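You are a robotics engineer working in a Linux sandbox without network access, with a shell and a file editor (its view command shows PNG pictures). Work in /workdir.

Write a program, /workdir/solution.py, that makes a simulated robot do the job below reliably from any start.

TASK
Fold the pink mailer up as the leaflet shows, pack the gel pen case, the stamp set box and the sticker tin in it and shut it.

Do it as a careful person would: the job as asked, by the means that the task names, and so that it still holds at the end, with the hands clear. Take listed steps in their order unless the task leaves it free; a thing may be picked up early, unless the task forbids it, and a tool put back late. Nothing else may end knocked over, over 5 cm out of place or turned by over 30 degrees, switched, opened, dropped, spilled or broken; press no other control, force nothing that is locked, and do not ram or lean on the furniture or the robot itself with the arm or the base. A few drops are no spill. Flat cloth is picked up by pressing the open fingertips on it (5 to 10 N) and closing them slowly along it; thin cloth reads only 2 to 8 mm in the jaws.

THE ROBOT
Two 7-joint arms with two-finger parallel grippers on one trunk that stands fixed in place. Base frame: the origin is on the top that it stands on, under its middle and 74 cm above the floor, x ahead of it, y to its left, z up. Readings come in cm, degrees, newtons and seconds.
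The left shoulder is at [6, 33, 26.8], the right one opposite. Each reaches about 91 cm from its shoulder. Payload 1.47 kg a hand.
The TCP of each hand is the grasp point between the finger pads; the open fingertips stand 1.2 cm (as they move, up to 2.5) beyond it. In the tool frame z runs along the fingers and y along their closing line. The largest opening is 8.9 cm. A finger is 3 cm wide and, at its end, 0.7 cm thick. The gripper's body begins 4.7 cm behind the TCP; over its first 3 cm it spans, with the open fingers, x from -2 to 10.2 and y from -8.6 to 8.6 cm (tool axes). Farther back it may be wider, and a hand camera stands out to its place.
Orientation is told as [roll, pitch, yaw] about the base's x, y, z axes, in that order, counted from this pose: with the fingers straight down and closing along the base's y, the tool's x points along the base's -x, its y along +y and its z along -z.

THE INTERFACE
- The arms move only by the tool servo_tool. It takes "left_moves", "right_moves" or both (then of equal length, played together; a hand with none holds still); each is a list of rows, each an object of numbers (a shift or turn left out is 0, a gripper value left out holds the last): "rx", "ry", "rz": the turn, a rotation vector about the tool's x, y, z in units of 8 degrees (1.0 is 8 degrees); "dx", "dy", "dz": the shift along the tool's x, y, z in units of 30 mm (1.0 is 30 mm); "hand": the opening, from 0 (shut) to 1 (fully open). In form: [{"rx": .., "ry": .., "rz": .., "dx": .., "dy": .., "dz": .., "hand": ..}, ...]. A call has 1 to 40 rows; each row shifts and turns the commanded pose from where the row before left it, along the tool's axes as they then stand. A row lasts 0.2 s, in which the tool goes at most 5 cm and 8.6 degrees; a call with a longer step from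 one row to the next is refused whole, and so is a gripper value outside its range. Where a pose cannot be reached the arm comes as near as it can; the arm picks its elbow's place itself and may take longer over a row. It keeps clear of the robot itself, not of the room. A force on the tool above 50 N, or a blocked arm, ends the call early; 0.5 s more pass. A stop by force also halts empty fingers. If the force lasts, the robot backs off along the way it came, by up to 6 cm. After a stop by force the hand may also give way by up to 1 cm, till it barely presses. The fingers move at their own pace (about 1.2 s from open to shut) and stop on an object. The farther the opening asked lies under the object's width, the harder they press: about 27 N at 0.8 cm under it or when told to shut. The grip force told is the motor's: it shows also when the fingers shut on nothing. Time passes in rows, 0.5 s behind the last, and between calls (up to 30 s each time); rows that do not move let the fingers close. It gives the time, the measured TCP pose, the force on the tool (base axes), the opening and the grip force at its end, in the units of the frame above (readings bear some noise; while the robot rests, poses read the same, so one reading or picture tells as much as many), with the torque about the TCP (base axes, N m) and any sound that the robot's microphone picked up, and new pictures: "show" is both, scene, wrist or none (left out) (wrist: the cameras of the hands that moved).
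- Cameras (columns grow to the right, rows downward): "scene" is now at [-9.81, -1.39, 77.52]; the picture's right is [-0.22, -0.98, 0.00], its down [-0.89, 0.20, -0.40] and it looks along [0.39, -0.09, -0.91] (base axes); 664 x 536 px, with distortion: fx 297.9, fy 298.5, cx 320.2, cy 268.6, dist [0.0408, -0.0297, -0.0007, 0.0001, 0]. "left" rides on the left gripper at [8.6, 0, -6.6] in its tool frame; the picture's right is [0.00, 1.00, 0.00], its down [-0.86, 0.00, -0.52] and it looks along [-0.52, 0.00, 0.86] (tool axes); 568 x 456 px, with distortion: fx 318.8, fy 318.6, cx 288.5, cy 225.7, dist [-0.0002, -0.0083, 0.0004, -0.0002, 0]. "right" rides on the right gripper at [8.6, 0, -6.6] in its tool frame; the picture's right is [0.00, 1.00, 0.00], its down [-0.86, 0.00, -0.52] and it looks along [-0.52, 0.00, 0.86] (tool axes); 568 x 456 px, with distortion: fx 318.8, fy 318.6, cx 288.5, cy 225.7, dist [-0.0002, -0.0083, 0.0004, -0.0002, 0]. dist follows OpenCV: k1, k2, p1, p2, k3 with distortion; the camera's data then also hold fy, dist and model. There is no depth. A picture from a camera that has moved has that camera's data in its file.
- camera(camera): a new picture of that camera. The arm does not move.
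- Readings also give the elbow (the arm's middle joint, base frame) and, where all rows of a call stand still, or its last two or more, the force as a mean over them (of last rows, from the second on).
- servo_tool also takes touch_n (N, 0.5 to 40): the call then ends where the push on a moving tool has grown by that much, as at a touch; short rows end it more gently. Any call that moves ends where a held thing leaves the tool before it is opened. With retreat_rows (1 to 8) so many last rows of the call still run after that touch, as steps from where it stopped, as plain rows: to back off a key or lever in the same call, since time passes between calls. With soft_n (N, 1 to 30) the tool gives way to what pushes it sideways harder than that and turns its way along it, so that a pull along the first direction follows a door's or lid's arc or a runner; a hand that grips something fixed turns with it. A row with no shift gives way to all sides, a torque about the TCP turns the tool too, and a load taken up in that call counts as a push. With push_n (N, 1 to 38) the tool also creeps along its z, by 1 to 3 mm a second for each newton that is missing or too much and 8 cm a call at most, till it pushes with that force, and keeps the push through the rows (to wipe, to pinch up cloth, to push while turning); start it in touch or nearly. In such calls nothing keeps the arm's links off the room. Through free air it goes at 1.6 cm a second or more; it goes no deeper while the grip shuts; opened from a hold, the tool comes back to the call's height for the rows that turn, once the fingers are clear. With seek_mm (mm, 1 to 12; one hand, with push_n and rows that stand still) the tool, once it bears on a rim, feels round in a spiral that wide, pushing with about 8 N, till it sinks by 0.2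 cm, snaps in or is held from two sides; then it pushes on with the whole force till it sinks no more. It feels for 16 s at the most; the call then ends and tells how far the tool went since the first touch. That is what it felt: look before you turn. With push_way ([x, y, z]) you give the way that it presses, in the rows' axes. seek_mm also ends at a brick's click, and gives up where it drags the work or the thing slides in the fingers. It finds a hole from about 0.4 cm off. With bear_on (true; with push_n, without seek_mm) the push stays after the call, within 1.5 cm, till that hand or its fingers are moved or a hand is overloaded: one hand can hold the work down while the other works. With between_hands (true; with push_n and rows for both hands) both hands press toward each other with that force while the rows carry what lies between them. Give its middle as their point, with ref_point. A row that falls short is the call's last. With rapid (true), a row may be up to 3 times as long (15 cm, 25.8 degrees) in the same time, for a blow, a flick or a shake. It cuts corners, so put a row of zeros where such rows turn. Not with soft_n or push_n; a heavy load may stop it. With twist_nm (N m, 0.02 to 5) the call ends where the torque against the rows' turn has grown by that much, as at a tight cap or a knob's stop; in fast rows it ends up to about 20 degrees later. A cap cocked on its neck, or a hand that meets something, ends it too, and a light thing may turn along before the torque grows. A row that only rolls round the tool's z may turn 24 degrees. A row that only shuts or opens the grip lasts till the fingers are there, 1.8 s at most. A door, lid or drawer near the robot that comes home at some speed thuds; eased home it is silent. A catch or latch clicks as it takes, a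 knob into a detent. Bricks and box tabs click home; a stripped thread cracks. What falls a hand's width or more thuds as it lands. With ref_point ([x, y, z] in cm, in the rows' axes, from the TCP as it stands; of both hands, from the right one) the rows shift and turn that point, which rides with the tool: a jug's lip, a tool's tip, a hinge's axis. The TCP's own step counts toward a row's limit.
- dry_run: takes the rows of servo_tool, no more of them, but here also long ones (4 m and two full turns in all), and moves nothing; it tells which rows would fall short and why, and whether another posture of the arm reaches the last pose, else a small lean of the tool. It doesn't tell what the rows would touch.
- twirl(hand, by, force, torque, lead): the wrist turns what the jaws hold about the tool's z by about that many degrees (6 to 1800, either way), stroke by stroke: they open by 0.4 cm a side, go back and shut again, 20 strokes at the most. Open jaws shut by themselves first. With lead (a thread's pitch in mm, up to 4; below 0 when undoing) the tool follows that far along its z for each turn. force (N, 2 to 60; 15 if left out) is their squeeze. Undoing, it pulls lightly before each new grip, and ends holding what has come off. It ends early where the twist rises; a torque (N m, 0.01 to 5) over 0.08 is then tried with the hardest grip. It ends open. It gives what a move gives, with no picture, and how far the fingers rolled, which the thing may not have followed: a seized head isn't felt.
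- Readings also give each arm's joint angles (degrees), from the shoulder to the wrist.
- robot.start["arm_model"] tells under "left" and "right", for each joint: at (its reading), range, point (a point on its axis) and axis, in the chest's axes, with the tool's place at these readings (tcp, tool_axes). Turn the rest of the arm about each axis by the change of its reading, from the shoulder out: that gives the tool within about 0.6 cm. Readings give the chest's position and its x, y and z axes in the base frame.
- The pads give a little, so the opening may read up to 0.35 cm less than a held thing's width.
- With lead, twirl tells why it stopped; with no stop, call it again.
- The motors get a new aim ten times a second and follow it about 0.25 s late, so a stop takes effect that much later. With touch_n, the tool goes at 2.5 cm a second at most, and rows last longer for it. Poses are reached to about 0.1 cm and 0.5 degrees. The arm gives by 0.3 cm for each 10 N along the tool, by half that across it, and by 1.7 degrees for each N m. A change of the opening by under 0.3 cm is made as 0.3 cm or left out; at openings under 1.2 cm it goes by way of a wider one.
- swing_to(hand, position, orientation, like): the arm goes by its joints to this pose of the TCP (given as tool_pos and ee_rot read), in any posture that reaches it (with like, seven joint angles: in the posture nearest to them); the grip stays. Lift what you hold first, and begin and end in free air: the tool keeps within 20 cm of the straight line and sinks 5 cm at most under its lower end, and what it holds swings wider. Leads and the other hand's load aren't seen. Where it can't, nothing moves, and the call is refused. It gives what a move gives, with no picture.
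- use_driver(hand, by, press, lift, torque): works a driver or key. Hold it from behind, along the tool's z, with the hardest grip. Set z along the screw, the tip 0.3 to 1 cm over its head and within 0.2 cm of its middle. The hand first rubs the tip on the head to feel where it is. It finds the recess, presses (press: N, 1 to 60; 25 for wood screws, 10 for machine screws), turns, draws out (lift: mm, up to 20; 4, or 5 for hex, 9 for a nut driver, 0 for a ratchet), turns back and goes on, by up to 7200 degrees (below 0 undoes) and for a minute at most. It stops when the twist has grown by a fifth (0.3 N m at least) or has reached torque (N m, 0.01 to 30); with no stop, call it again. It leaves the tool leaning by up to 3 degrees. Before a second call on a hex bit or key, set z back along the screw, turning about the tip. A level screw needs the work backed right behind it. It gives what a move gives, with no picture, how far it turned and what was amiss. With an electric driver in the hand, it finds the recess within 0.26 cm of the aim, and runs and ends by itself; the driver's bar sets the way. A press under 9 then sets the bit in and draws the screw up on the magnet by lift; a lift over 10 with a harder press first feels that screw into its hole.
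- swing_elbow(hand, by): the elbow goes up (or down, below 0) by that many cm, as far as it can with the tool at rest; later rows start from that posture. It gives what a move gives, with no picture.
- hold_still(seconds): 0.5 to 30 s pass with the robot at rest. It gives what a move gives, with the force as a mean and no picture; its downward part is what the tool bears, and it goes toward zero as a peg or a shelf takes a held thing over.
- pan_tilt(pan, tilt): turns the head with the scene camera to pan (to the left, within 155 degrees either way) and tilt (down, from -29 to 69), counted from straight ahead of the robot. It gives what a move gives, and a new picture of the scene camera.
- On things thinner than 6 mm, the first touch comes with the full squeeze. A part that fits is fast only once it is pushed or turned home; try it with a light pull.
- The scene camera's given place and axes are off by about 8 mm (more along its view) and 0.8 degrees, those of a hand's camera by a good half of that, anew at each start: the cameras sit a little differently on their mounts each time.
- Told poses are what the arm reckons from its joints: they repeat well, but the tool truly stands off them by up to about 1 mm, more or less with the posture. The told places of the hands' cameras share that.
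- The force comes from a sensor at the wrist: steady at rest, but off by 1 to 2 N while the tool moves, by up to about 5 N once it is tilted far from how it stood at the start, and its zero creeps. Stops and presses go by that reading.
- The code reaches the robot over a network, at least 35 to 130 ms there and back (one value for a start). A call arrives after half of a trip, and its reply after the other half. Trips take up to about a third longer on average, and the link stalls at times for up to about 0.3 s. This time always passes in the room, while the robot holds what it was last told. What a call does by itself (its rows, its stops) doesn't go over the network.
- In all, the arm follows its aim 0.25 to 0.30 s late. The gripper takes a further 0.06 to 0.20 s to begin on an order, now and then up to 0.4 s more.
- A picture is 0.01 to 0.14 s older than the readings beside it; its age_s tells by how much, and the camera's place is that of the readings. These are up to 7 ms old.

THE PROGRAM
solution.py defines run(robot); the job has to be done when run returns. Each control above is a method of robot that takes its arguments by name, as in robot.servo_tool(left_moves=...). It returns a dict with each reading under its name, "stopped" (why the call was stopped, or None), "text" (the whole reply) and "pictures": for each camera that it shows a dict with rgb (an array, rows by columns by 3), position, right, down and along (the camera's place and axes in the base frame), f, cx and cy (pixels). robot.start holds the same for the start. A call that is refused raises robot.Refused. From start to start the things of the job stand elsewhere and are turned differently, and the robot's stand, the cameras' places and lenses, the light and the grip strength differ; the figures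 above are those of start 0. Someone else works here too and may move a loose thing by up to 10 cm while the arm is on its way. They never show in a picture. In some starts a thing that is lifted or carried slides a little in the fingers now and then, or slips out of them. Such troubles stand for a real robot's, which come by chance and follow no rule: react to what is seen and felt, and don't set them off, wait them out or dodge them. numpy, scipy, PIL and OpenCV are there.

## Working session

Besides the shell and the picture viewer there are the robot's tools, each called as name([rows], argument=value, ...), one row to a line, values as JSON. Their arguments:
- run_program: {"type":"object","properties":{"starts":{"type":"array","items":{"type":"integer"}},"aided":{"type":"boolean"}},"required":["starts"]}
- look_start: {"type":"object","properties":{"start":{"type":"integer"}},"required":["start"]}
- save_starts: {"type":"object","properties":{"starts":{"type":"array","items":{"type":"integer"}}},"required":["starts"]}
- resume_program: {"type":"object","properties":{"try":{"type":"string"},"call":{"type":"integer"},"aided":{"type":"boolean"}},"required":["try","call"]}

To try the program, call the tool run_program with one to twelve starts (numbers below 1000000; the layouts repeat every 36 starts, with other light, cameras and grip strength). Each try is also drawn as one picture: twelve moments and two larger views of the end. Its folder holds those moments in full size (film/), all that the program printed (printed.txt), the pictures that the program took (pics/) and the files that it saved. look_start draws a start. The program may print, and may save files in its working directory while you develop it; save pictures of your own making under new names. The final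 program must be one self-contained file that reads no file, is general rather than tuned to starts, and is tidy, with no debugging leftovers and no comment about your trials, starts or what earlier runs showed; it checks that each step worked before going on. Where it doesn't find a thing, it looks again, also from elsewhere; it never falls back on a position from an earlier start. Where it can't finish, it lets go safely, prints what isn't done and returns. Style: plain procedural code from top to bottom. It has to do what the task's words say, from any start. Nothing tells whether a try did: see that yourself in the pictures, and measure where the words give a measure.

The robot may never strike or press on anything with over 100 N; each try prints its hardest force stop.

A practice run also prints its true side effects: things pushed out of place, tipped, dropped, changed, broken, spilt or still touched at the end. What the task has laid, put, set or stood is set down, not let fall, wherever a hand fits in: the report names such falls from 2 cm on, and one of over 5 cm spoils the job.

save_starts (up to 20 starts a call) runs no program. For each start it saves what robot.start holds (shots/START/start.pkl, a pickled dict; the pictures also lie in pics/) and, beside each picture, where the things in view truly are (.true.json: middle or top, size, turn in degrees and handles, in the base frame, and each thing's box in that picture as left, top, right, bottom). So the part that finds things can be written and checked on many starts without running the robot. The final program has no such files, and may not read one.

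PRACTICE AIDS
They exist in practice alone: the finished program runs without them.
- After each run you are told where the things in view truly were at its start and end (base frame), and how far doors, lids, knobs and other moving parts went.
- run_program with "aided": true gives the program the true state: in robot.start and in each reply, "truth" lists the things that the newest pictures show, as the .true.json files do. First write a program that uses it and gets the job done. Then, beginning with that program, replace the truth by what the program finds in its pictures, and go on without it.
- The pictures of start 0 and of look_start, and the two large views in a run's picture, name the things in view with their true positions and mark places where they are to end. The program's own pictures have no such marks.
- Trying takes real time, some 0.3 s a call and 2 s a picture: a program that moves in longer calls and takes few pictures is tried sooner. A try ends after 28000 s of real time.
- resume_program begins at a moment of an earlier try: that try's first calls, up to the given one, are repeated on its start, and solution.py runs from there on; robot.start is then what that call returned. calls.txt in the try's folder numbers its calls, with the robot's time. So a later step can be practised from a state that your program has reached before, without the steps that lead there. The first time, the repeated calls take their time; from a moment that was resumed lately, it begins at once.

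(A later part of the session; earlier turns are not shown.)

```bash
cd /workdir; cat src/g_steps.py
```

```text
# ---------------------------------------------------------------- finding things

def in_place(hand, way):
    return placed(STATE['box'], sided(hand, way))


def follow(hand, way, step=3.0, swivel=8.0):
    way = in_place(hand, way)
    if not move(hand, way, step, swivel) and pose_gap(measured(hand), way[-1][0]) > 1.5:
        raise Trouble(f'the {hand} hand could not go its way')


def lay_down(hand, G):
    """Lowers the mailer onto the table, which it meets early if it has slid in the fingers."""
    move(hand, in_place(hand, [(G, 0.0)]), 0.5, 3.0, touch_n=14)


def go_to(hand, way, height=0.0):
    """Brings a hand through free air to a waypoint by the mailer."""
    if not travel(hand, eased(hand, in_place(hand, way)[0]), height):
        raise Trouble(f'the {hand} hand could not get to its place')


def raised(waypoint, height):
    return shift(z=height) @ waypoint[0], waypoint[1]


def survey():
    """Looks over the table from above until the blank and the things to pack are found."""
    move_hands({hand: [(aim(hand)[0], 0.0)] for hand in HANDS})
    pictures, fits = [], {name: (0.0, None) for name in ITEMS}
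    for x, y, z, lean, enough in ((38, 36, 45, 15, 2.0), (46, 36, 45, 38, 0.42), (36, 20, 32, 15, 0.42), (30, 58, 45, 15, 0.38), (52, 20, 45, 30, 0.3)):
        for hand in HANDS:
            waypoint = sided(hand, [fingers_at([x, y, z], tool_axes(Z * cos(lean) - X * sin(lean), X))])[0]
            if len(pictures) < 2 and swing(hand, waypoint) or travel(hand, waypoint):
                pictures.append(take_picture(hand))
                for name in ITEMS:
                    fits[name] = max(fits[name], find_item(pictures[-1], name, MAP_CORNER, MAP_SIZE, 0.4), key=lambda fit: fit[0])
        note('survey', [round(float(fit), 2) for fit, _ in fits.values()])
        B = find_blank(pictures) if all(fit > enough for fit, _ in fits.values()) else None
        if B is not None:
            STATE['items'] = {name: I for name, (_, I) in fits.items()}
            STATE['box'] = fit_mailer(pictures, B, {})[0]
            map_room(pictures[:4], STATE['box'])
            return
    raise Trouble('the blank or one of the things to pack is not to be seen')


def look(hand, loose=(), picture=None):
    """Updates the mailer's pose and its loose creases from a hand's camera. Tells whether it was seen well."""
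    picture = picture or take_picture(hand)
    B, folds, rough = STATE['box'], STATE['folds'], not STATE['mount'][hand].any()
    fits = [fit_mailer([picture], B, folds, loose, rough)]
    if fits[0][3] < 0.75:
        guesses = [(B, dict(folds, **{name: folds.get(name, 0) + change})) for name in loose[:1] for change in (-45, -30, -15, 15, 30)]
        fits += [fit_mailer([picture], *guess, loose, rough) for guess in guesses + [(search_mailer(picture, B, folds), folds)]]
    B, folds, _, share = max(fits, key=lambda fit: fit[3] + 0.1 * (fit is fits[0]))
    STATE['share'] = share  # dev
    seen = share > (0.5 if pose_gap(B, STATE['box']) < 3 else 0.6)
    if seen:
        STATE['box'], STATE['folds'] = B, folds
    return seen


def look_flat(hand, picture=None):
    """Looks at the blank, whose front wall may have kept a bend."""
    return look(hand, tuple(STATE['folds']), picture)


def sticks_out(picture, angles):
    """Whether a picture shows pink where the mailer would reach with some creases at these angles, but should not.
    Parts of the picture with other things behind them do not count."""
    wanted, other = (silhouette(picture, STATE['box'], dict(STATE['folds'], **changes)) for changes in ({}, angles))
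    for z in (0, 2, 4):
        for pixel in project(picture, plane(MAP_CORNER, MAP_SIZE, 1.0, z)[STATE['room']['tall'] < 1]):
            cv2.circle(wanted, tuple(int(c) for c in pixel), 5, 1, -1)
    region = (other > 0) & (cv2.dilate(wanted, np.ones((11, 11))) == 0) & (picture['free'] > 0)
    note('  sticks out', region.sum(), np.sum(picture['pink'][region] > 0.2))
    return np.sum(picture['pink'][region] > 0.2) > 0.35 * max(region.sum(), 200)


def within_reach(hand, views):
    """Those views of the mailer that an arm can reach, in the base frame."""
    views = [eased(hand, view) for view in in_place(hand, views)]
    return [view for view in views if leeway(hand, np.eye(4)[None], [view])[0] > -1]


def check(hand, loose=()):
    """Looks at the mailer from the side, and from above if that shows too little."""
    for view in within_reach(hand, LOOKOUTS):
        if travel(hand, view):
            untwist(hand)
            if look(hand, loose):
                return
    raise Trouble('the mailer is not to be seen as it should be')


def calibrate(lead):
    """Views the flat blank from two sides with each camera, to learn where it lies and how the cameras sit."""
    for _ in range(3):
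        pictures, poses = [], []
        for hand in (lead, OTHER[lead]):
            for view in within_reach(hand, LOOKOUTS)[:1]:
                travel(hand, view)
        for hand in (lead, OTHER[lead]):
            for view in within_reach(hand, OVERLOOKS)[:1] + within_reach(hand, LOOKOUTS)[:1]:
                if travel(hand, view):
                    untwist(hand)
                    picture = take_picture(hand)
                    if look_flat(hand, picture):
                        pictures.append(picture)
                        poses.append(STATE['box'])
        if len(poses) > 1 and max(pose_gap(B, poses[-1]) for B in poses) < 2.5:
            B, _, mounts, share = fit_mailer(pictures, STATE['box'], STATE['folds'], calibrate=True)
            note('calibrated', len(pictures), round(share, 2), {h: m.round(1) for h, m in mounts.items()})
            if share > 0.7:
                STATE['box'], STATE['mount'] = B, mounts
                return
    raise Trouble('the blank is not to be seen well enough')


# ---------------------------------------------------------------- folding the tray

def set_folds(**angles):
    STATE['folds'].update({name.replace('_', ' '): angle for name, angle in angles.items()})


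def feel_down(hand, push, depth, step):
    """Lowers a hand step by step, by a depth at most, until it bears on something with this force."""
    zero = force(hand)[2]
    for _ in range(int(depth / step)):
        nudge(hand, -step * Z)
        if force(hand)[2] - zero > push:
            return


def drag(limit):
    """Where the flat blank lies so near or so far that the arms' unease is over a limit, drags it by its floor for as long
    as that helps. Gives the hand that is to lead."""
    last = np.inf
    for _ in range(6):
        before = STATE['box']
        cost, lead = min((starting_unease(hand, before[None])[0], hand) for hand in HANDS)
        hand, spot = max(((hand, spot) for hand in HANDS for spot in ON_FLOOR), key=lambda choice: dragging_leeway(*choice))
        path = plan_drag(hand, spot)[:7] if limit < cost < last else []
        note('lead', lead, round(cost), [np.round([*B[:2, 3], yaw_of(B)]) for B in [STATE['box']] + path[-1:]], STATE.get('planned'))
        if len(path) < 2:
            break
        park(OTHER[hand])
        go_to(hand, [raised(spot, 20)])
        if look_flat(hand) and pose_gap(before, STATE['box']) < 3:
            follow(hand, [raised(spot, 0.6)])
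            press_down(hand, 11)
            G = inverse(before) @ aim(hand)[0]
            move(hand, [(B @ G, spot[1]) for B in path], 1.5)
            nudge(hand, 20 * Z)
            STATE['box'], limit, last = path[len(path) * 2 // 3], 3, cost
        if not look_flat(hand):
            check(hand, tuple(STATE['folds']))
    return lead


def push_edge(hand, steps):
    """Pushes a finger towards the front wall's edge, by steps (inward, down). Tells whether it has met the edge."""
    zero = force(hand)
    for inward, down in steps:
        nudge(hand, STATE['box'][:3, :3] @ [-inward, 0, -down], 0.2)
    note('  edge force', round((force(hand) - zero) @ STATE['box'][:3, 0], 1), measured(hand)[2, 3].round(2))
    return (force(hand) - zero) @ STATE['box'][:3, 0] > 4


def lift_front(hand, y):
    """Raises the front wall by friction on its edge, gets a finger under it and pinches it. Tells whether it is held."""
    follow(hand, [pad(13.0, y, 1.0, 3), pad(12.9, y, 0.25, 3)])
    zero = torque(hand)
    feel_down(hand, 2.5, 0.5, 0.12)
    touching, met = aim(hand), False
    # Where the front finger has come down beyond the table's edge, the rear one touches first.
    # The front one then goes in level with the table's top, and lower only if the wall hangs lower.
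    if (torque(hand) - zero) @ STATE['box'][:3, 1] > 0.04:
        note('  on table', False)
        nudge(hand, (lag(hand) + 0.2) * Z)
        met = push_edge(hand, ((1.0, 0), (0.35, 0)))
        if not met:
            move(hand, [raised(touching, 0.5), touching], 0.4)
    if not met:
        push_edge(hand, ((1.0, 0.25), (0.35, 0.1)))
    arc = [pad(HALF_DEPTH + WALL * cos(a) - 0.9, y, (WALL - 0.5) * sin(a) - 0.25, 3) for a in (4, 10, 20, 30, 42)]
    for way, step in ((arc, 0.5), ([pad(13.5, y, 4, 3)] + lifting_way(y)[:-2], 3.0), (lifting_way(y)[-2:], 0.5)):
        if not move(hand, in_place(hand, way), step):
            return False
    return 0.15 < grip(hand, 0) < 0.6


def raise_front(lead, attempt):
    """One hand pins the floor while the other raises the front wall. Later attempts pin it in other ways."""
    helper, before = OTHER[lead], STATE['box']
    costs = lifting_unease(lead, before[None])[:, 0]
    good = [k for k in np.argsort(costs) if costs[k] < costs.min() + 10]
    spot, y = lifting_choices()[good[attempt // 2 % len(good)]]
    note('  pin', good[attempt // 2 % len(good)], len(good), costs.min().round(), y)
    go_to(lead, [pad(13.4, y + 4, 13, 3)])
    untwist(lead)
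    go_to(helper, [raised(spot, 8)])
    if look_flat(lead) and pose_gap(before, STATE['box']) < 2:
        pinned = move(helper, in_place(helper, [raised(spot, 0.4)]), 2.0) and press_down(helper, 33, 0.035)
        held = pinned and look_flat(lead) and lift_front(lead, y)
        nudge(helper, 11 * Z)
        if held:
            set_folds(front=LIFTED)
            STATE['pinch'] = min(y + 5, 4)
            return True
        grip(lead, FULL)
        nudge(lead, 9 * Z)
        set_folds(front=15)
    go_to(helper, LOOKOUT)
    check(lead, tuple(STATE['folds']))
    return False


def holding(hand, least=0.15):
    if opening(hand) < least:
        raise Trouble(f'the mailer has slipped from the {hand} hand')


def slide(lead, lying):
    """Slides the mailer by its front wall to a good place for the next stage; the other hand goes along above it.
    A side wall that is to pass over the items' board is tilted up meanwhile."""
    helper = OTHER[lead]
    path = plan_slide(lead, lying)
    note('plan', lying[-1], len(path), [np.round([*B[:2, 3], yaw_of(B)]) for B in path[-1:]], STATE['planned'])
    if path:
        go_to(helper, LOOKOUT)
        G, points = inverse(STATE['box']) @ aim(lead)[0], lying_points(lying)
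        over = points[room('low', carried(np.array(path), points)).min(0) < 0.5]
        side = np.sign(over[:, 1].sum()) * (lying == WALLED)
        tilt = shift(z=0.4 * abs(side)) @ about([0, -side * HALF_WIDTH, 0], X, 3.5 * side)
        note('  tilt', side)
        poses = [B @ tilt for B in [STATE['box']] + path] + path[-1:] if side else path
        move_hands({lead: [(B @ G, 0.0) for B in poses], helper: [eased(helper, placed(B, sided(helper, LOOKOUT))[0]) for B in poses]}, 2.2, 6.0)
        STATE['box'] = measured(lead) @ inverse(G)
        STATE['box'] = flat_pose(*STATE['box'][:2, 3], yaw_of(STATE['box']))
        holding(lead)
    return bool(path)


def own_grip(hand):
    """The pose that a hand holds in the mailer's frame, as the left hand's."""
    return sided(hand, [(inverse(STATE['box']) @ aim(hand)[0], 0.0)])[0][0]


def pin_back(hand):
    """Pins the back wall in the first way that the arm can reach. Gives that waypoint."""
    for k in np.argsort(tipping_unease(OTHER[hand], STATE['box'][None])[:, 0]):
        spot = tipping_choices()[k]
        way = in_place(hand, [raised(spot, height) for height in (12, 3, 0.4)])
        note('  pin back', k)
        if travel(hand, eased(hand, way[0])) and move(hand, way[1:]) and press_down(hand, 15):
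            return spot
        nudge(hand, max(14 - measured(hand)[2, 3], 0) * Z)
        go_to(hand, LOOKOUT)
    raise Trouble('the back wall could not be pinned')


def tip_floor(lead):
    """Tips the floor over the pinned back wall, so far that the crease keeps most of a right angle, and lays it down again."""
    helper, G, zero = OTHER[lead], own_grip(lead), force(lead)[2]
    spot = pin_back(helper)
    follow(lead, [(tipped(a) @ G, 0.0) for a in np.linspace(0, 105, 12)[1:]])
    # Once the helper has gone, only the pressure on the floor keeps the back wall from sliding.
    sunk = 0.0
    while sunk < 0.7 and force(lead)[2] - zero < 11:
        sunk += 0.12
        nudge(lead, -0.12 * Z)
    move(helper, in_place(helper, retreat(spot)))
    clear = travel(helper, eased(helper, in_place(helper, pokes([(4, 21, 24)], 25))[0]))
    for angles in ((110, 115), (120, 125), (130, 134, 138)):
        note('  tip', angles[0], round(sunk, 2), force(lead).round())
        way = in_place(lead, [(shift(z=-sunk * (138 - a) / 33) @ tipped(a) @ G, 0.0) for a in angles])
        if not (clear and move(lead, way)) or force(lead)[2] - zero > 30:
            break
    else:
        wait(10)
    follow(lead, [(tipped(a) @ G, 0.0) for a in np.linspace(angles[0], 8, 13)[1:]])
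    lay_down(lead, G)


def raise_back(lead):
    helper = OTHER[lead]
    follow(lead, [(about([HALF_DEPTH, 0, CARD / 2], Y, STATE['folds']['front'] - 90) @ own_grip(lead), 0.0)], 1.0, 4.0)
    set_folds(front=90)
    check(helper)
    for _ in range(3):
        tip_floor(lead)
        set_folds(back=66)
        holding(lead)
        check(helper, ('back',))
        if STATE['folds']['back'] > 57:
            return
    raise Trouble('the back wall does not stay up')


def fold_ears(hand):
    """Folds the two ears on one side in, far enough to spring back to a right angle."""
    if hand + ' back ear' in STATE['folds']:
        return
    back = STATE['folds']['back']
    for way in (TO_FRONT_EAR + ear_way(1, 90, 3), TO_BACK_EAR + ear_way(-1, min(back + 3, 90), np.interp(back, [68, 86], [1.5, 1.8]))):
        follow(hand, way)
        holding(OTHER[hand])
        wait(3)
    follow(hand, FROM_BACK_EAR)
    set_folds(**{hand + ' front ear': 92, hand + ' back ear': 92})


def check_back(hand):
    check(hand, ('back', 'lid') if 'lid' in STATE['folds'] else ('back',))


def right_walls(hand, angle):
    """Presses two pinched ears down, so that their walls come up by an angle."""
    nudge(hand, lag(hand) * Z)
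    zero = force(hand)[2]
    feel_down(hand, 4, 1.6, 0.2)
    goal = measured(hand)[2, 3] - 0.085 * angle
    for _ in range(24):
        over, push = measured(hand)[2, 3] - goal, force(hand)[2] - zero
        if over < 0.1 or push > 26:
< truncated lines 329-488 >
...addle(0, 9.25, 10, 3)])
    check(lead, ('lid',))
    roll_side(lead)


def fold_tray():
    """Folds the blank into an open tray. Gives the hand that has led."""
    for attempt in range(6):
        lead = drag(3 if attempt else 12)
        calibrate(lead)
        if raise_front(lead, attempt):
            break
    else:
        raise Trouble('the front wall could not be raised')
    for attempt in range(5):
        try:
            if attempt:
                take_anew(lead)
            fold_walls(lead)
            break
        except Trouble as why:
            note('TROUBLE anew', why)
            if attempt == 4:
                raise
    set_folds(front=89, back=89)
    check(lead, ('lid',))
    let_go(OTHER[lead])
    STATE['pinch'] = 4.0
    if plan_slide(lead, FORMED):
        take_front(lead, 4)
        slide(lead, FORMED)
        let_go(lead)
        check(OTHER[lead], ('lid',))
    return lead


# ---------------------------------------------------------------- packing

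OVER_RIM, OVER_LID = 10.0, 29.0


def lid_gap(way, load):
    """How far a hand keeps from the lid on a way, with a load of this length in its fingers."""
    points = rim_points(STATE['box'], STATE['folds'])[:, 0]
    points = points[points[:, 2] > RIM + 1]
    gaps = []
    for T, width in way:
        balls = np.vstack([hand_balls(width), [(x * max(load / 2 - 1.5, 0), 0, 1.5, 2.8 * bool(load)) for x in (-1, 0, 1)]])
        gaps.append(np.min(np.linalg.norm(apply(T, balls[:, :3])[:, None] - points, axis=-1) - balls[:, 3:]))
    return min(gaps)


def cross(hand, waypoint, load=0.0):
    """Takes a hand to a waypoint, by the side of the mailer or else over its lid."""
    here, B = aim(hand), STATE['box']
    ends = apply(inverse(B), [here[0][:3, 3], waypoint[0][:3, 3]])
    inner = np.argmin(np.linalg.norm(ends[:, :2], axis=1))
    T, width = (here, waypoint)[inner]
    asides = [[eased(hand, (B @ shift(x, y * np.sign(ends[1 - inner, 1])) @ inverse(B) @ T, width))] for x, y in ((1, 20), (3, 27))]
    for stops in [[]] + asides:
        way = sum((round_shoulder(hand, a, b) for a, b in zip([here] + stops, stops + [waypoint])), [])
        rows = split_into_rows({hand: way}, 2.0, 10.0)[hand]
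        clear = lid_gap(rows, load) > min(3.0, lid_gap([here, waypoint], load) - 0.5)
        if clear and stretch(hand, np.array([T for T, _ in rows])).min() > UPRIGHT_SHORTEST:
            note('  cross low', len(stops), round(lid_gap(rows, load), 1))
            if move(hand, way, 3.5, 8.4, carrying=bool(load)) or STATE['reply']['stopped']:
                return not STATE['reply']['stopped']
            break
    note('  cross high')
    return travel(hand, waypoint, OVER_LID, 3.5, bool(load))


def park(hand):
    """Puts a hand out to its side, where it leaves the table to the other one."""
    waypoint = sided(hand, [fingers_at([38, 66, 32], tool_axes(Z, X))])[0]
    if pose_gap(aim(hand)[0], waypoint[0]) > 1 and not travel(hand, waypoint, OVER_LID):
        raise Trouble(f'the {hand} hand could not get out of the way')


def spot_item(picture, name, reach=14.0):
    """Updates an item's pose from a picture, if it shows near its last place. Gives how far off it was, or None."""
    last = STATE['items'][name]
    margin, base = reach + 9, last[2, 3]
    fit, I = find_item(picture, name, last[:2, 3] - margin, (2 * margin,) * 2, 0.3, base)
    if fit > 0.3:
        fit, I = find_item(picture, name, I[:2, 3] - 10, (20, 20), 0.1, base, yaw_of(I) + np.arange(-6, 7))
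    STATE['fit'] = fit  # dev
    if fit < 0.45:
        note('  item not seen', round(fit, 2))
        return None
    STATE['items'][name] = I = I @ flat_pose(0, 0, 180 * (last[:3, 0] @ I[:3, 0] < 0))
    check_item(name, I, pose_gap(last, I))  # dev
    return pose_gap(last, I)


def rate_grasps(name, level):
    """For each hand and each grasp on an item, the room that the arm has, there and in the tray."""
    I, target, rooms = STATE['items'][name], STATE['box'] @ flat_pose(0, 0, 90, level), {}
    by_lid = [np.inf if inside(name) else lid_gap([(shift(z=z) @ I @ G @ shift(z=-2), 7.0) for z in (0, 6, 13)], 0) for G in GRASPS]
    for hand in HANDS:
        taking = np.minimum(grasp_leeway(hand, I[None])[:, 0], 2 * np.array(by_lid))
        putting = grasp_leeway(hand, np.array([target, target @ flat_pose(0, 0, 180)])).max(1)
        rooms.update({(hand, k): min(a, b) + 0.01 * (a + b) - 0.6 * (k // 2) for k, (a, b) in enumerate(zip(taking, putting))})
    return rooms


def free_spot(name, wide, wanted):
    """How far along an item from the wanted place the open fingers miss the other items; and the side away from those."""
    length, width, _ = ITEMS[name][0]
    spots = np.array(sorted(np.linspace(-1, 1, 121) * (length / 2 + 0.7), key=lambda spot: abs(spot - wanted)))
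    fingers = [(x, s * y, 0) for x in np.linspace(-1.5, 1.5, 7) for y in (width / 2, wide / 2 + 0.7) for s in (1, -1)]
    gaps, away = np.full(len(spots), 0.35), 0.0
    for other, I in STATE['items'].items():
        if other != name and not inside(other):
            T = inverse(I) @ STATE['items'][name]
            gap = (np.abs(apply(T, spots[:, None, None] * X + fingers)[..., :2]) - np.array(ITEMS[other][0][:2]) / 2).max(2).min(1)
            away = -np.sign(inverse(T)[1, 3]) if gap[0] < gaps[0] else away
            gaps = np.minimum(gaps, gap)
    return spots[np.argmax(gaps)] - wanted, away


def spot_items(hand, name):
    """Updates the poses of an item and of those that lie near it. Gives how far off its own was, or None."""
    picture = take_picture(hand)
    for other, I in list(STATE['items'].items()):
        if other != name and not inside(other) and np.linalg.norm((I - STATE['items'][name])[:2, 3]) < 20:
            spot_item(picture, other)
    return spot_item(picture, name)


def pick(hand, name, G):
    """Looks at an item on the way down to it, grips it and lifts it. Gives the hand's pose in its frame, or None.
    An item that lies against another is only drawn aside by its end."""
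    width = ITEMS[name][0][1]
    wide, along = width + (1.0 if inside(name) else 2.2), 0.0

    def over(height, gap=wide):
        T = STATE['items'][name] @ shift(along) @ G
        return eased(hand, fingers_at(T[:3, 3] + height * Z, T[:3, :3], gap))

    if not cross(hand, over(13)):
        return None
    off = spot_items(hand, name)
    if off is None:
        seek_item(hand, name)
    if off is None or off > 4 or not move(hand, [over(4)]):
        return None
    off = spot_items(hand, name)
    along, away = free_spot(name, wide, G[0, 3])
    note('  free spot', round(along, 1), away)
    if off is not None and off < 3 and move(hand, [over(3), over(2)]):
        # In the tray, the hand gets all the way down past the walls only as it closes.
        if move(hand, [over(0.6 * inside(name))], 1.0) and lag(hand) < 0.5:
            move(hand, [over(lag(hand) + 0.1 if lag(hand) > 0.1 else 0.1 * inside(name), width)], 0.5)
            if abs(grip(hand, 0) - width) < 0.45:
                held = inverse(STATE['items'][name]) @ aim(hand)[0]
                if abs(along) > 1.5:
                    nudge(hand, 2.2 * away * STATE['items'][name][:3, 1] + 0.1 * Z, 0.6)
                    STATE['items'][name] = STATE['items'][name] @ shift(y=2.2 * away)
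                elif nudge(hand, (OVER_RIM - STATE['items'][name][2, 3]) * Z, 2.0, carrying=True):
                    return held
    note('  pick failed', force(hand).round())
    grip(hand, wide)
    nudge(hand, 10 * Z)
    return None


def seek_item(hand, name):
    """Looks for an item from higher up, round its last place and then over the whole table."""
    last = STATE['items'][name]
    for x, y in (last[:2, 3], (34, 25 * SIDE[hand]), (40, 0), (25, 55 * SIDE[hand])):
        if travel(hand, eased(hand, fingers_at([x + 5, y, 36], tool_axes(Z, X))), OVER_LID):
            fit, I = find_item(take_picture(hand), name, MAP_CORNER, MAP_SIZE, 0.4, 0.0)
            if fit > 0.36:
                STATE['items'][name] = I
                return
    raise Trouble(f'the {name} is not to be seen')


def inside(name):
    x, y, _ = apply(inverse(STATE['box']), STATE['items'][name][:3, 3])
    return abs(x) < HALF_DEPTH - 1.5 and abs(y) < HALF_WIDTH - 3


def packed(name):
    """Whether an item lies in the tray, clear of where the lid's wings and its tuck flap will go."""
    x, y, _ = np.abs(apply(inverse(STATE['box']) @ STATE['items'][name], [(*p, 0) for p in oblong(*ITEMS[name][0][:2])])).T
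    return x.max() < 4.4 and y.max() < 7.2


def put(hand, name, held, level):
    """Carries an item to the tray, sets it down and looks at the two. The deeper the hand goes, the farther it keeps from the lid."""
    length, width, _ = ITEMS[name][0]

    def over(height, aside=0.0):
        return eased(hand, (shift(z=height) @ there @ held @ shift(aside), aim(hand)[1]))

    for _ in range(3):
        places = [STATE['box'] @ flat_pose(1.2 - 0.3 * level, 0, yaw, level) for yaw in (90, -90)]
        there = max(places, key=lambda F: leeway(hand, F[None], [(held, 0)])[0])
        down = cross(hand, over(OVER_RIM - level), length + 2 * abs(held[0, 3])) and move(hand, [over(2.5)], 2.0, carrying=True, touch_n=12)
        down = down and move(hand, [over(0.25)], 1.0, carrying=True)
        note('  put', down, opening(hand), force(hand).round())
        if down or opening(hand) < width - 0.6 or 'left the tool' in (STATE['reply']['stopped'] or ''):
            break
        nudge(hand, (OVER_LID - measured(hand)[2, 3]) * Z, carrying=True)
        look(hand, ('lid',))
    else:
        raise Trouble(f'the {name} does not go into the tray')
    STATE['items'][name] = flat_pose(*(measured(hand) @ inverse(held))[:2, 3], yaw_of(there), level * down)
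    grip(hand, width + 0.8)
    nudge(hand, max(12 - measured(hand)[2, 3], 3) * Z)
    cross(hand, over(19, 3))
    picture = take_picture(hand)
    if not look(hand, (), picture):
        check(hand, ('lid',))
    if spot_item(picture, name) is None:
        seek_item(hand, name)
    note('  in box', np.round([*(inverse(STATE['box']) @ STATE['items'][name])[:2, 3], yaw_of(inverse(STATE['box']) @ STATE['items'][name]) % 180], 1))


def pack_item(name, level):
    """Picks an item and puts it into the tray until it lies there well. A grasp that fails loses favour."""
    failed = []
    for _ in range(8):
        before = STATE['items'][name]
        rooms = rate_grasps(name, level)
        hand, k = max(rooms, key=lambda choice: rooms[choice] - 1.5 * failed.count(choice))
        note('  with', hand, k, round(rooms[hand, k], 1))
        park(OTHER[hand])
        untwist(hand)
        held = pick(hand, name, GRASPS[k])
        if held is not None:
            put(hand, name, held, level)
        elif pose_gap(before, STATE['items'][name]) < 2:
            failed.append((hand, k))
            park(hand)
        if packed(name):
            return
    raise Trouble(f'the {name} could not be packed')


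def pack():
    level = CARD
    for name in ITEMS:
        pack_item(name, level)
        level += ITEMS[name][0][2]


# ---------------------------------------------------------------- shutting

def fold_wing(hand):
    for _ in range(3):
        check(hand, ('lid',))
        sweep, out = wing_way(STATE['folds']['lid'])
        follow(hand, sweep)
        wait(4)
        follow(hand, out + pokes([(0, 21, 17)], 42) + WING_VIEW)
        set_folds(**{hand + ' wing': 97})
        if not sticks_out(take_picture(hand), {hand + ' wing': 25}):
            return
    raise Trouble(f'the {hand} wing of the lid does not stay folded')


def hold_by_rim(hand, push):
    untwist(hand)
    go_to(hand, [on_rim(13, 12)])
    grip(hand, FULL)
    follow(hand, [on_rim(9.1, 9), on_rim(9.1, 7.7)])
    if not press_down(hand, push):
        raise Trouble('the tray could not be held down')


def pressing(hand):
    return force(hand)[2] > 9


def tuck_flap(hand):
    """Pushes the lid down, bends its flap and leads that behind the front wall. Tells whether the tray has stayed in place."""
    start = STATE['folds']['lid']
    follow(hand, behind_lid(start))
    follow(hand, edges([lid_spot(a, 9.5) for a in (*np.arange(start, 80, 15), 80, 89)], 6, 1, 0), 2.0)
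    wait(6)
    follow(hand, edges([lid_spot(84, 9.5)], 6, 1, 0) + edges([(8.9, 8.0)]) + TUCK_BEND[:-2], 1.0)
    if pressing(OTHER[hand]):
        follow(hand, TUCK_BEND[-2:], 1.0)
        wait(2)
    follow(hand, TUCK_ROUND, 2.0)
    if pressing(OTHER[hand]):
        follow(hand, TUCK_IN, 1.0)
        follow(hand, edges([(7, 8), (7, 14)]))
    return pressing(OTHER[hand])


def press_lid(hand):
    """Presses the lid home and tells whether it stays there."""
    follow(hand, edges([(4, 15)], 2, 1, 0))
    follow(hand, LID_HOME, 1.0)
    wait(6)
    nudge(hand, 8 * Z)
    set_folds(lid=90, tuck=90)
    follow(hand, LID_VIEW)
    picture = take_picture(hand)
    return look(hand, (), picture) and not any(sticks_out(picture, angles) for angles in ({'lid': 55, 'tuck': 50}, {'lid': 74}))


def shut(lead):
    helper = OTHER[lead]
    for hand in HANDS:
        go_to(hand, LOOKOUT, 24)
    check(lead, ('lid',))
    take_front(lead, 2)
    fold_wing(helper)
    hold_by_rim(helper, 26)
    let_go(lead)
    fold_wing(lead)
    loose = ('lid',)
    for _ in range(4):
        follow(helper, [on_rim(9.6, 9), on_rim(13, 12)])
        check(lead, loose)
        hold_by_rim(helper, 33)
        try:
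            if (STATE['folds'].get('tuck', 0) > 80 or tuck_flap(lead)) and press_lid(lead):
                return
        except Trouble:
            note('TROUBLE caught')
            nudge(lead, 8 * Z)
        set_folds(lid=55, tuck=40)
        loose = ('tuck', 'lid')
    raise Trouble('the lid does not stay shut')


def stand_clear():
    """Sets down what a hand still carries, lets go and raises both hands."""
    for hand in HANDS:
        take_measured_aim(hand)
        if aim(hand)[1] == 0 and opening(hand) > 3:
            nudge(hand, -measured(hand)[2, 3] * Z, 1.0, touch_n=6)
        if aim(hand)[1] == 0 and opening(hand) > 0.15:
            grip(hand, min(opening(hand) + 2.5, FULL))
    for hand in HANDS:
        nudge(hand, max(24 - measured(hand)[2, 3], 0) * Z)


def begin(robot):
    STATE.update(robot=robot, reply=robot.start, clicks=0, folds={}, items={}, pinch=4.0,
                 mount={hand: np.zeros(6) for hand in HANDS}, room={'table': np.zeros(MAP_SIZE)})
    STATE['aim'] = {hand: (measured(hand), opening(hand)) for hand in HANDS}
    load_arms(robot.start)


def run(robot):
    begin(robot)
    to_do = ['folding the mailer', 'packing it', 'shutting it']
    try:
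        survey()
        lead = fold_tray()
        to_do.pop(0)
        pack()
        to_do.pop(0)
        shut(lead)
        print('Done: the mailer is folded, packed and shut.')
    except (Trouble, robot.Refused) as why:
        note('TROUBLE', why)
        print(f'Not done: {", ".join(to_do)}; {why}.')
    stand_clear()
```

View /workdir/runs/118_start589386/film.png

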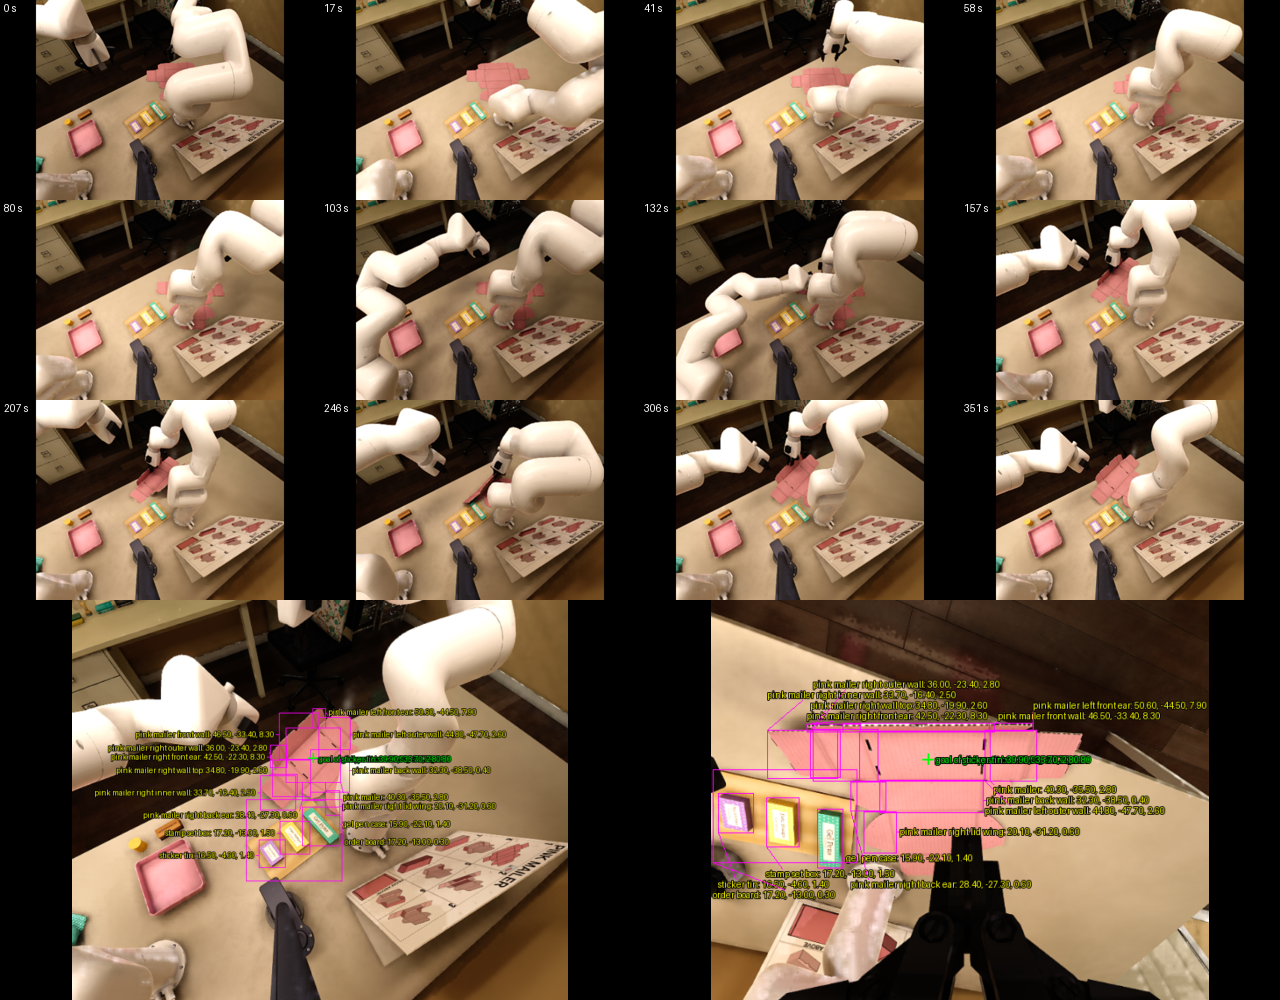

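```bash
cd /workdir; ls runs/118_start589386/pics runs/118_start589386/film; cat runs/118_start589386/calls.txt | sed -n 78,112p | cut -c1-200; cat dev/g5.py; sed -n 325,492p src/g_steps.py
```

```text
runs/118_start589386/film:
00_0s.png
01_17s.png
02_41s.png
03_58s.png
04_80s.png
05_103s.png
06_132s.png
07_157s.png
08_207s.png
09_246s.png
10_306s.png
11_351s.png

runs/118_start589386/pics:
000_left.json
000_left.png
000_right.json
000_right.png
000_scene.json
000_scene.png
004_left.json
004_left.png
007_right.json
007_right.png
009_left.json
009_left.png
012_right.json
012_right.png
016_right.json
016_right.png
027_right.json
027_right.png
030_right.json
030_right.png
040_right.json
040_right.png
042_right.json
042_right.png
050_right.json
050_right.png
052_right.json
052_right.png
061_right.json
061_right.png
067_right.json
067_right.png
070_right.json
070_right.png
072_left.json
072_left.png
075_left.json
075_left.png
079_right.json
079_right.png
089_right.json
089_right.png
110_left.json
110_left.png
137_left.json
137_left.png
167_left.json
167_left.png
194_left.json
194_left.png
202_right.json
202_right.png
204_right.json
204_right.png
206_right.json
206_right.png
211_right.json
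211_right.png
213_right.json
213_right.png
215_right.json
215_right.png
219_right.json
219_right.png
221_right.json
221_right.png
223_right.json
223_right.png
228_right.json
228_right.png
230_right.json
230_right.png
232_right.json
232_right.png
78 135.1 s servo_tool
79 137.5 s servo_tool
80 138.6 s servo_tool
81 140.2 s servo_tool
82 148.5 s servo_tool
83 154.7 s servo_tool
84 156.2 s servo_tool
85 157.2 s servo_tool
86 157.3 s camera
87 161.4 s servo_tool
88 162.8 s servo_tool
89 163.9 s servo_tool
90 164.9 s servo_tool
91 165.8 s servo_tool
92 166.6 s servo_tool
93 169.5 s servo_tool
94 170.3 s servo_tool
95 171.2 s servo_tool
96 172.0 s servo_tool
97 175.8 s servo_tool
98 179.4 s servo_tool
99 180.4 s servo_tool
100 181.5 s servo_tool
101 182.7 s servo_tool
102 193.4 s hold_still
103 196.6 s servo_tool
104 198.1 s servo_tool
105 200.1 s servo_tool
106 201.2 s servo_tool
107 207.3 s swing_to
108 208.8 s servo_tool
109 208.9 s camera
110 212.3 s servo_tool
111 213.8 s servo_tool
112 214.8 s servo_tool
from off import *
ims=[]
for a in sys.argv[1:]:
    run,c=a.split(':')
    s=next(s for s in load(run) if s['call']==int(c))
    STATE['mount']=s['mount']; p=old(s); B,F=s['box'],s['guess']
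    loose=tuple(k for k in ('back','lid') if k in F)
    r=fit_mailer([p],B,F,loose); print(a,round(r[3],2),{k:round(r[1][k]) for k in loose},{k:round(v) for k,v in s['folds'].items() if abs(v)>1})
    ims.append(overlay(p,r[0],r[1]))
sheet(ims,2)
    goal = measured(hand)[2, 3] - 0.085 * angle
    for _ in range(24):
        over, push = measured(hand)[2, 3] - goal, force(hand)[2] - zero
        if over < 0.1 or push > 26:
            break
        # The ears slide at about 11 N but stick at first; what the arm has given beyond that comes as a jump.
        nudge(hand, -np.clip(over - 0.15 - max(push - 11, 0) / 14, 0.04, 0.3) * Z)
    note('  pressed', round(angle), round(force(hand)[2] - zero), round(measured(hand)[2, 3] - goal, 2), round(measured(hand)[2, 3] - 2.4, 2))
    nudge(hand, (lag(hand) - 0.05) * Z, 0.3)
    set_folds(back=88, front=88)


def take_ears(hand):
    """Pinches the two folded ears and takes the mailer over from the other hand. The front wall is first made to lean
    like the back wall; pressing the ears down then rights both."""
    other, angle = OTHER[hand], np.clip(STATE['folds']['back'], 77.5, 79.5)
    hinge = STATE['box'] @ about([HALF_DEPTH, 0, CARD / 2], Y, 90 - angle) @ inverse(STATE['box'])
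    move(other, placed(hinge, [aim(other)]), 1.0, 4.0)
    # On their way the fingertips lay the floor flat, should it have tilted in the other hand.
    follow(hand, [straddle(0, 9, z, 4.0) for z in (10, 1.6, 0.45, 0.45, 2.1)])
    follow(hand, [straddle(0, 9.1, 2.1, 1.0)], 0.5)
    grip(hand, 0)
    holding(hand)
    grip(other, 3)
    nudge(other, 8 * Z)
    right_walls(hand, 89 - angle)


def keep_upright(hand):
    """Rights the walls, which have given way a little, by the ears that this hand holds."""
    for _ in range(3):
        right_walls(hand, 4)
        check_back(OTHER[hand])
        if STATE['folds']['back'] > 85.5:
            return
    raise Trouble('the walls do not come upright')


def roll_side(hand):
    """Raises a side wall, rolls it over the ears and presses its tabs into the floor, while the other hand holds the far side."""
    other = OTHER[hand]
    G = own_grip(other)
    follow(hand, UNDER_SIDE[:1])
    follow(other, [(shift(z=1.5) @ about([0, HALF_WIDTH, 0], -X, 8) @ G, 0.0)], 1.0, 3.0)
    follow(hand, UNDER_SIDE[1:], 2.0)
    lay_down(other, G)
    follow(hand, SIDE_UP[:1], 2.0)
    set_folds(**{hand + ' outer': 25})
    picture = take_picture(hand)
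    share = fit_mailer([picture], STATE['box'], STATE['folds'], (hand + ' outer',))[3]
    note('  side share', round(share, 2))
    if share < 0.4 or any([sticks_out(picture, angles) for angles in ({hand + ' outer': 0}, {'front': 52})]) or opening(other) < 0.15:
        follow(hand, UNDER_SIDE[::-1], 2.0)
        set_folds(**{hand + ' outer': 0})
        raise Trouble(f'the mailer has slipped from the {other} hand')
    follow(hand, SIDE_UP[1:], 2.0)
    clicks = STATE['clicks']
    for push, way in ((24, SIDE_OVER), (36, SIDE_AGAIN), (36, SIDE_AGAIN)):
        follow(hand, way, 1.0)
        jammed = grip(hand, 0) > 1.3
        note('side', hand, 'width', opening(hand), 'clicks', STATE['clicks'] - clicks)
        nudge(hand, -0.3 * Z)
        grip(hand, 3)
        follow(hand, [straddle(0.5, 9.25, 9, 3)])
        if jammed:
            continue
        follow(hand, [straddle(0.5, 9.2, 8.7, 0)])
        grip(hand, 0)
        follow(hand, [straddle(0.5, 9.2, 7.6, 0)])
        press_down(hand, push)
        nudge(hand, (lag(hand) + 2) * Z)
        note('  clicks', STATE['clicks'] - clicks)
        if STATE['clicks'] >= clicks + 2:
            break
        # Ears that ride high keep the wall's top from closing; the other hand presses its side down too.
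        feel_down(other, 6, 0.6, 0.2)
    if STATE['clicks'] == clicks:
        raise Trouble(f'the tabs of the {hand} side have not clicked home')
    set_folds(**{f'{hand} {name}': 90 for name in ('outer', 'top', 'inner', 'front ear', 'back ear')})


def pinch_side(hand):
    """Pinches a finished side wall."""
    follow(hand, [straddle(0.5, 9.25, 9.5, 3.5)])
    grip(hand, 3.5)
    follow(hand, [straddle(0.5, 9.25, 2.3, 3.5)])
    follow(hand, [straddle(0.5, 9.25, 2.3, 1.3)], 0.5)
    grip(hand, 0)
    holding(hand, 0.6)


def bend_lid_back(hand):
    """Leaves the lid leaning back, to make room for a hand in the tray."""
    check_back(hand)
    follow(hand, bending_way())
    wait(3)
    follow(hand, bending_way()[3:4] + pokes([(0, 5, 14.5), (2, 16, 15)]))
    set_folds(lid=-20)


def take_front(hand, y, angle=90):
    """Pinches the front wall, which stands at an angle, and brings it upright."""
    go_to(hand, [front_pinch(y, 10.5, 2.4, angle)])
    grip(hand, 2.4)
    follow(hand, [front_pinch(y, 3, 2.4, angle)])
    follow(hand, [front_pinch(y, angle=angle)])
    grip(hand, 0)
    holding(hand)
    follow(hand, [front_pinch(y, angle=a) for a in (*np.arange(angle, 90, 8), 90)], 1.0, 4.0)
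    STATE['pinch'] = y
    set_folds(front=90)


def let_go(hand):
    grip(hand, max(opening(hand), 2.4))
    nudge(hand, 8 * Z)


def take_anew(lead):
    """Lets go of the mailer, looks how it lies and takes it by a finished side, or else by its front wall."""
    helper = OTHER[lead]
    for hand in HANDS:
        if 0.15 < opening(hand) or measured(hand)[2, 3] < RIM:
            let_go(hand)
            nudge(hand, max(19 - measured(hand)[2, 3], 0) * Z)
        go_to(hand, LOOKOUT)
    if locked(helper):
        check(helper, ('lid',))
        pinch_side(helper)
    else:
        set_folds(front=52, back=min(STATE['folds'].get('back', 0), 72))
        check(lead, ('back', 'front'))
        take_front(lead, 4, STATE['folds']['front'])


def locked(hand):
    return STATE['folds'].get(hand + ' inner') == 90


def fold_walls(lead):
    """Does what is still to be done to the walls. The hands take turns: one holds the mailer while the other works on its side."""
    helper = OTHER[lead]
    if not locked(helper):
        if STATE['folds'].get('back', 0) < 57:
            slide(lead, FLAT)
            raise_back(lead)
        if slide(lead, WALLED):
            check_back(helper)
        fold_ears(helper)
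        check_back(helper)
        take_front(helper, max(4, 6.5 - STATE['pinch']))
        let_go(lead)
        check_back(lead)
        fold_ears(lead)
        follow(lead, RIGHTING_BACK)
        set_folds(back=79)
        check_back(lead)
        take_ears(lead)
        bend_lid_back(helper)
        keep_upright(lead)
        roll_side(helper)
        pinch_side(helper)
        grip(lead, 3)
        follow(lead, [straddle(0, 9.25, 10, 3)])
    check(lead, ('lid',))
    roll_side(lead)
```

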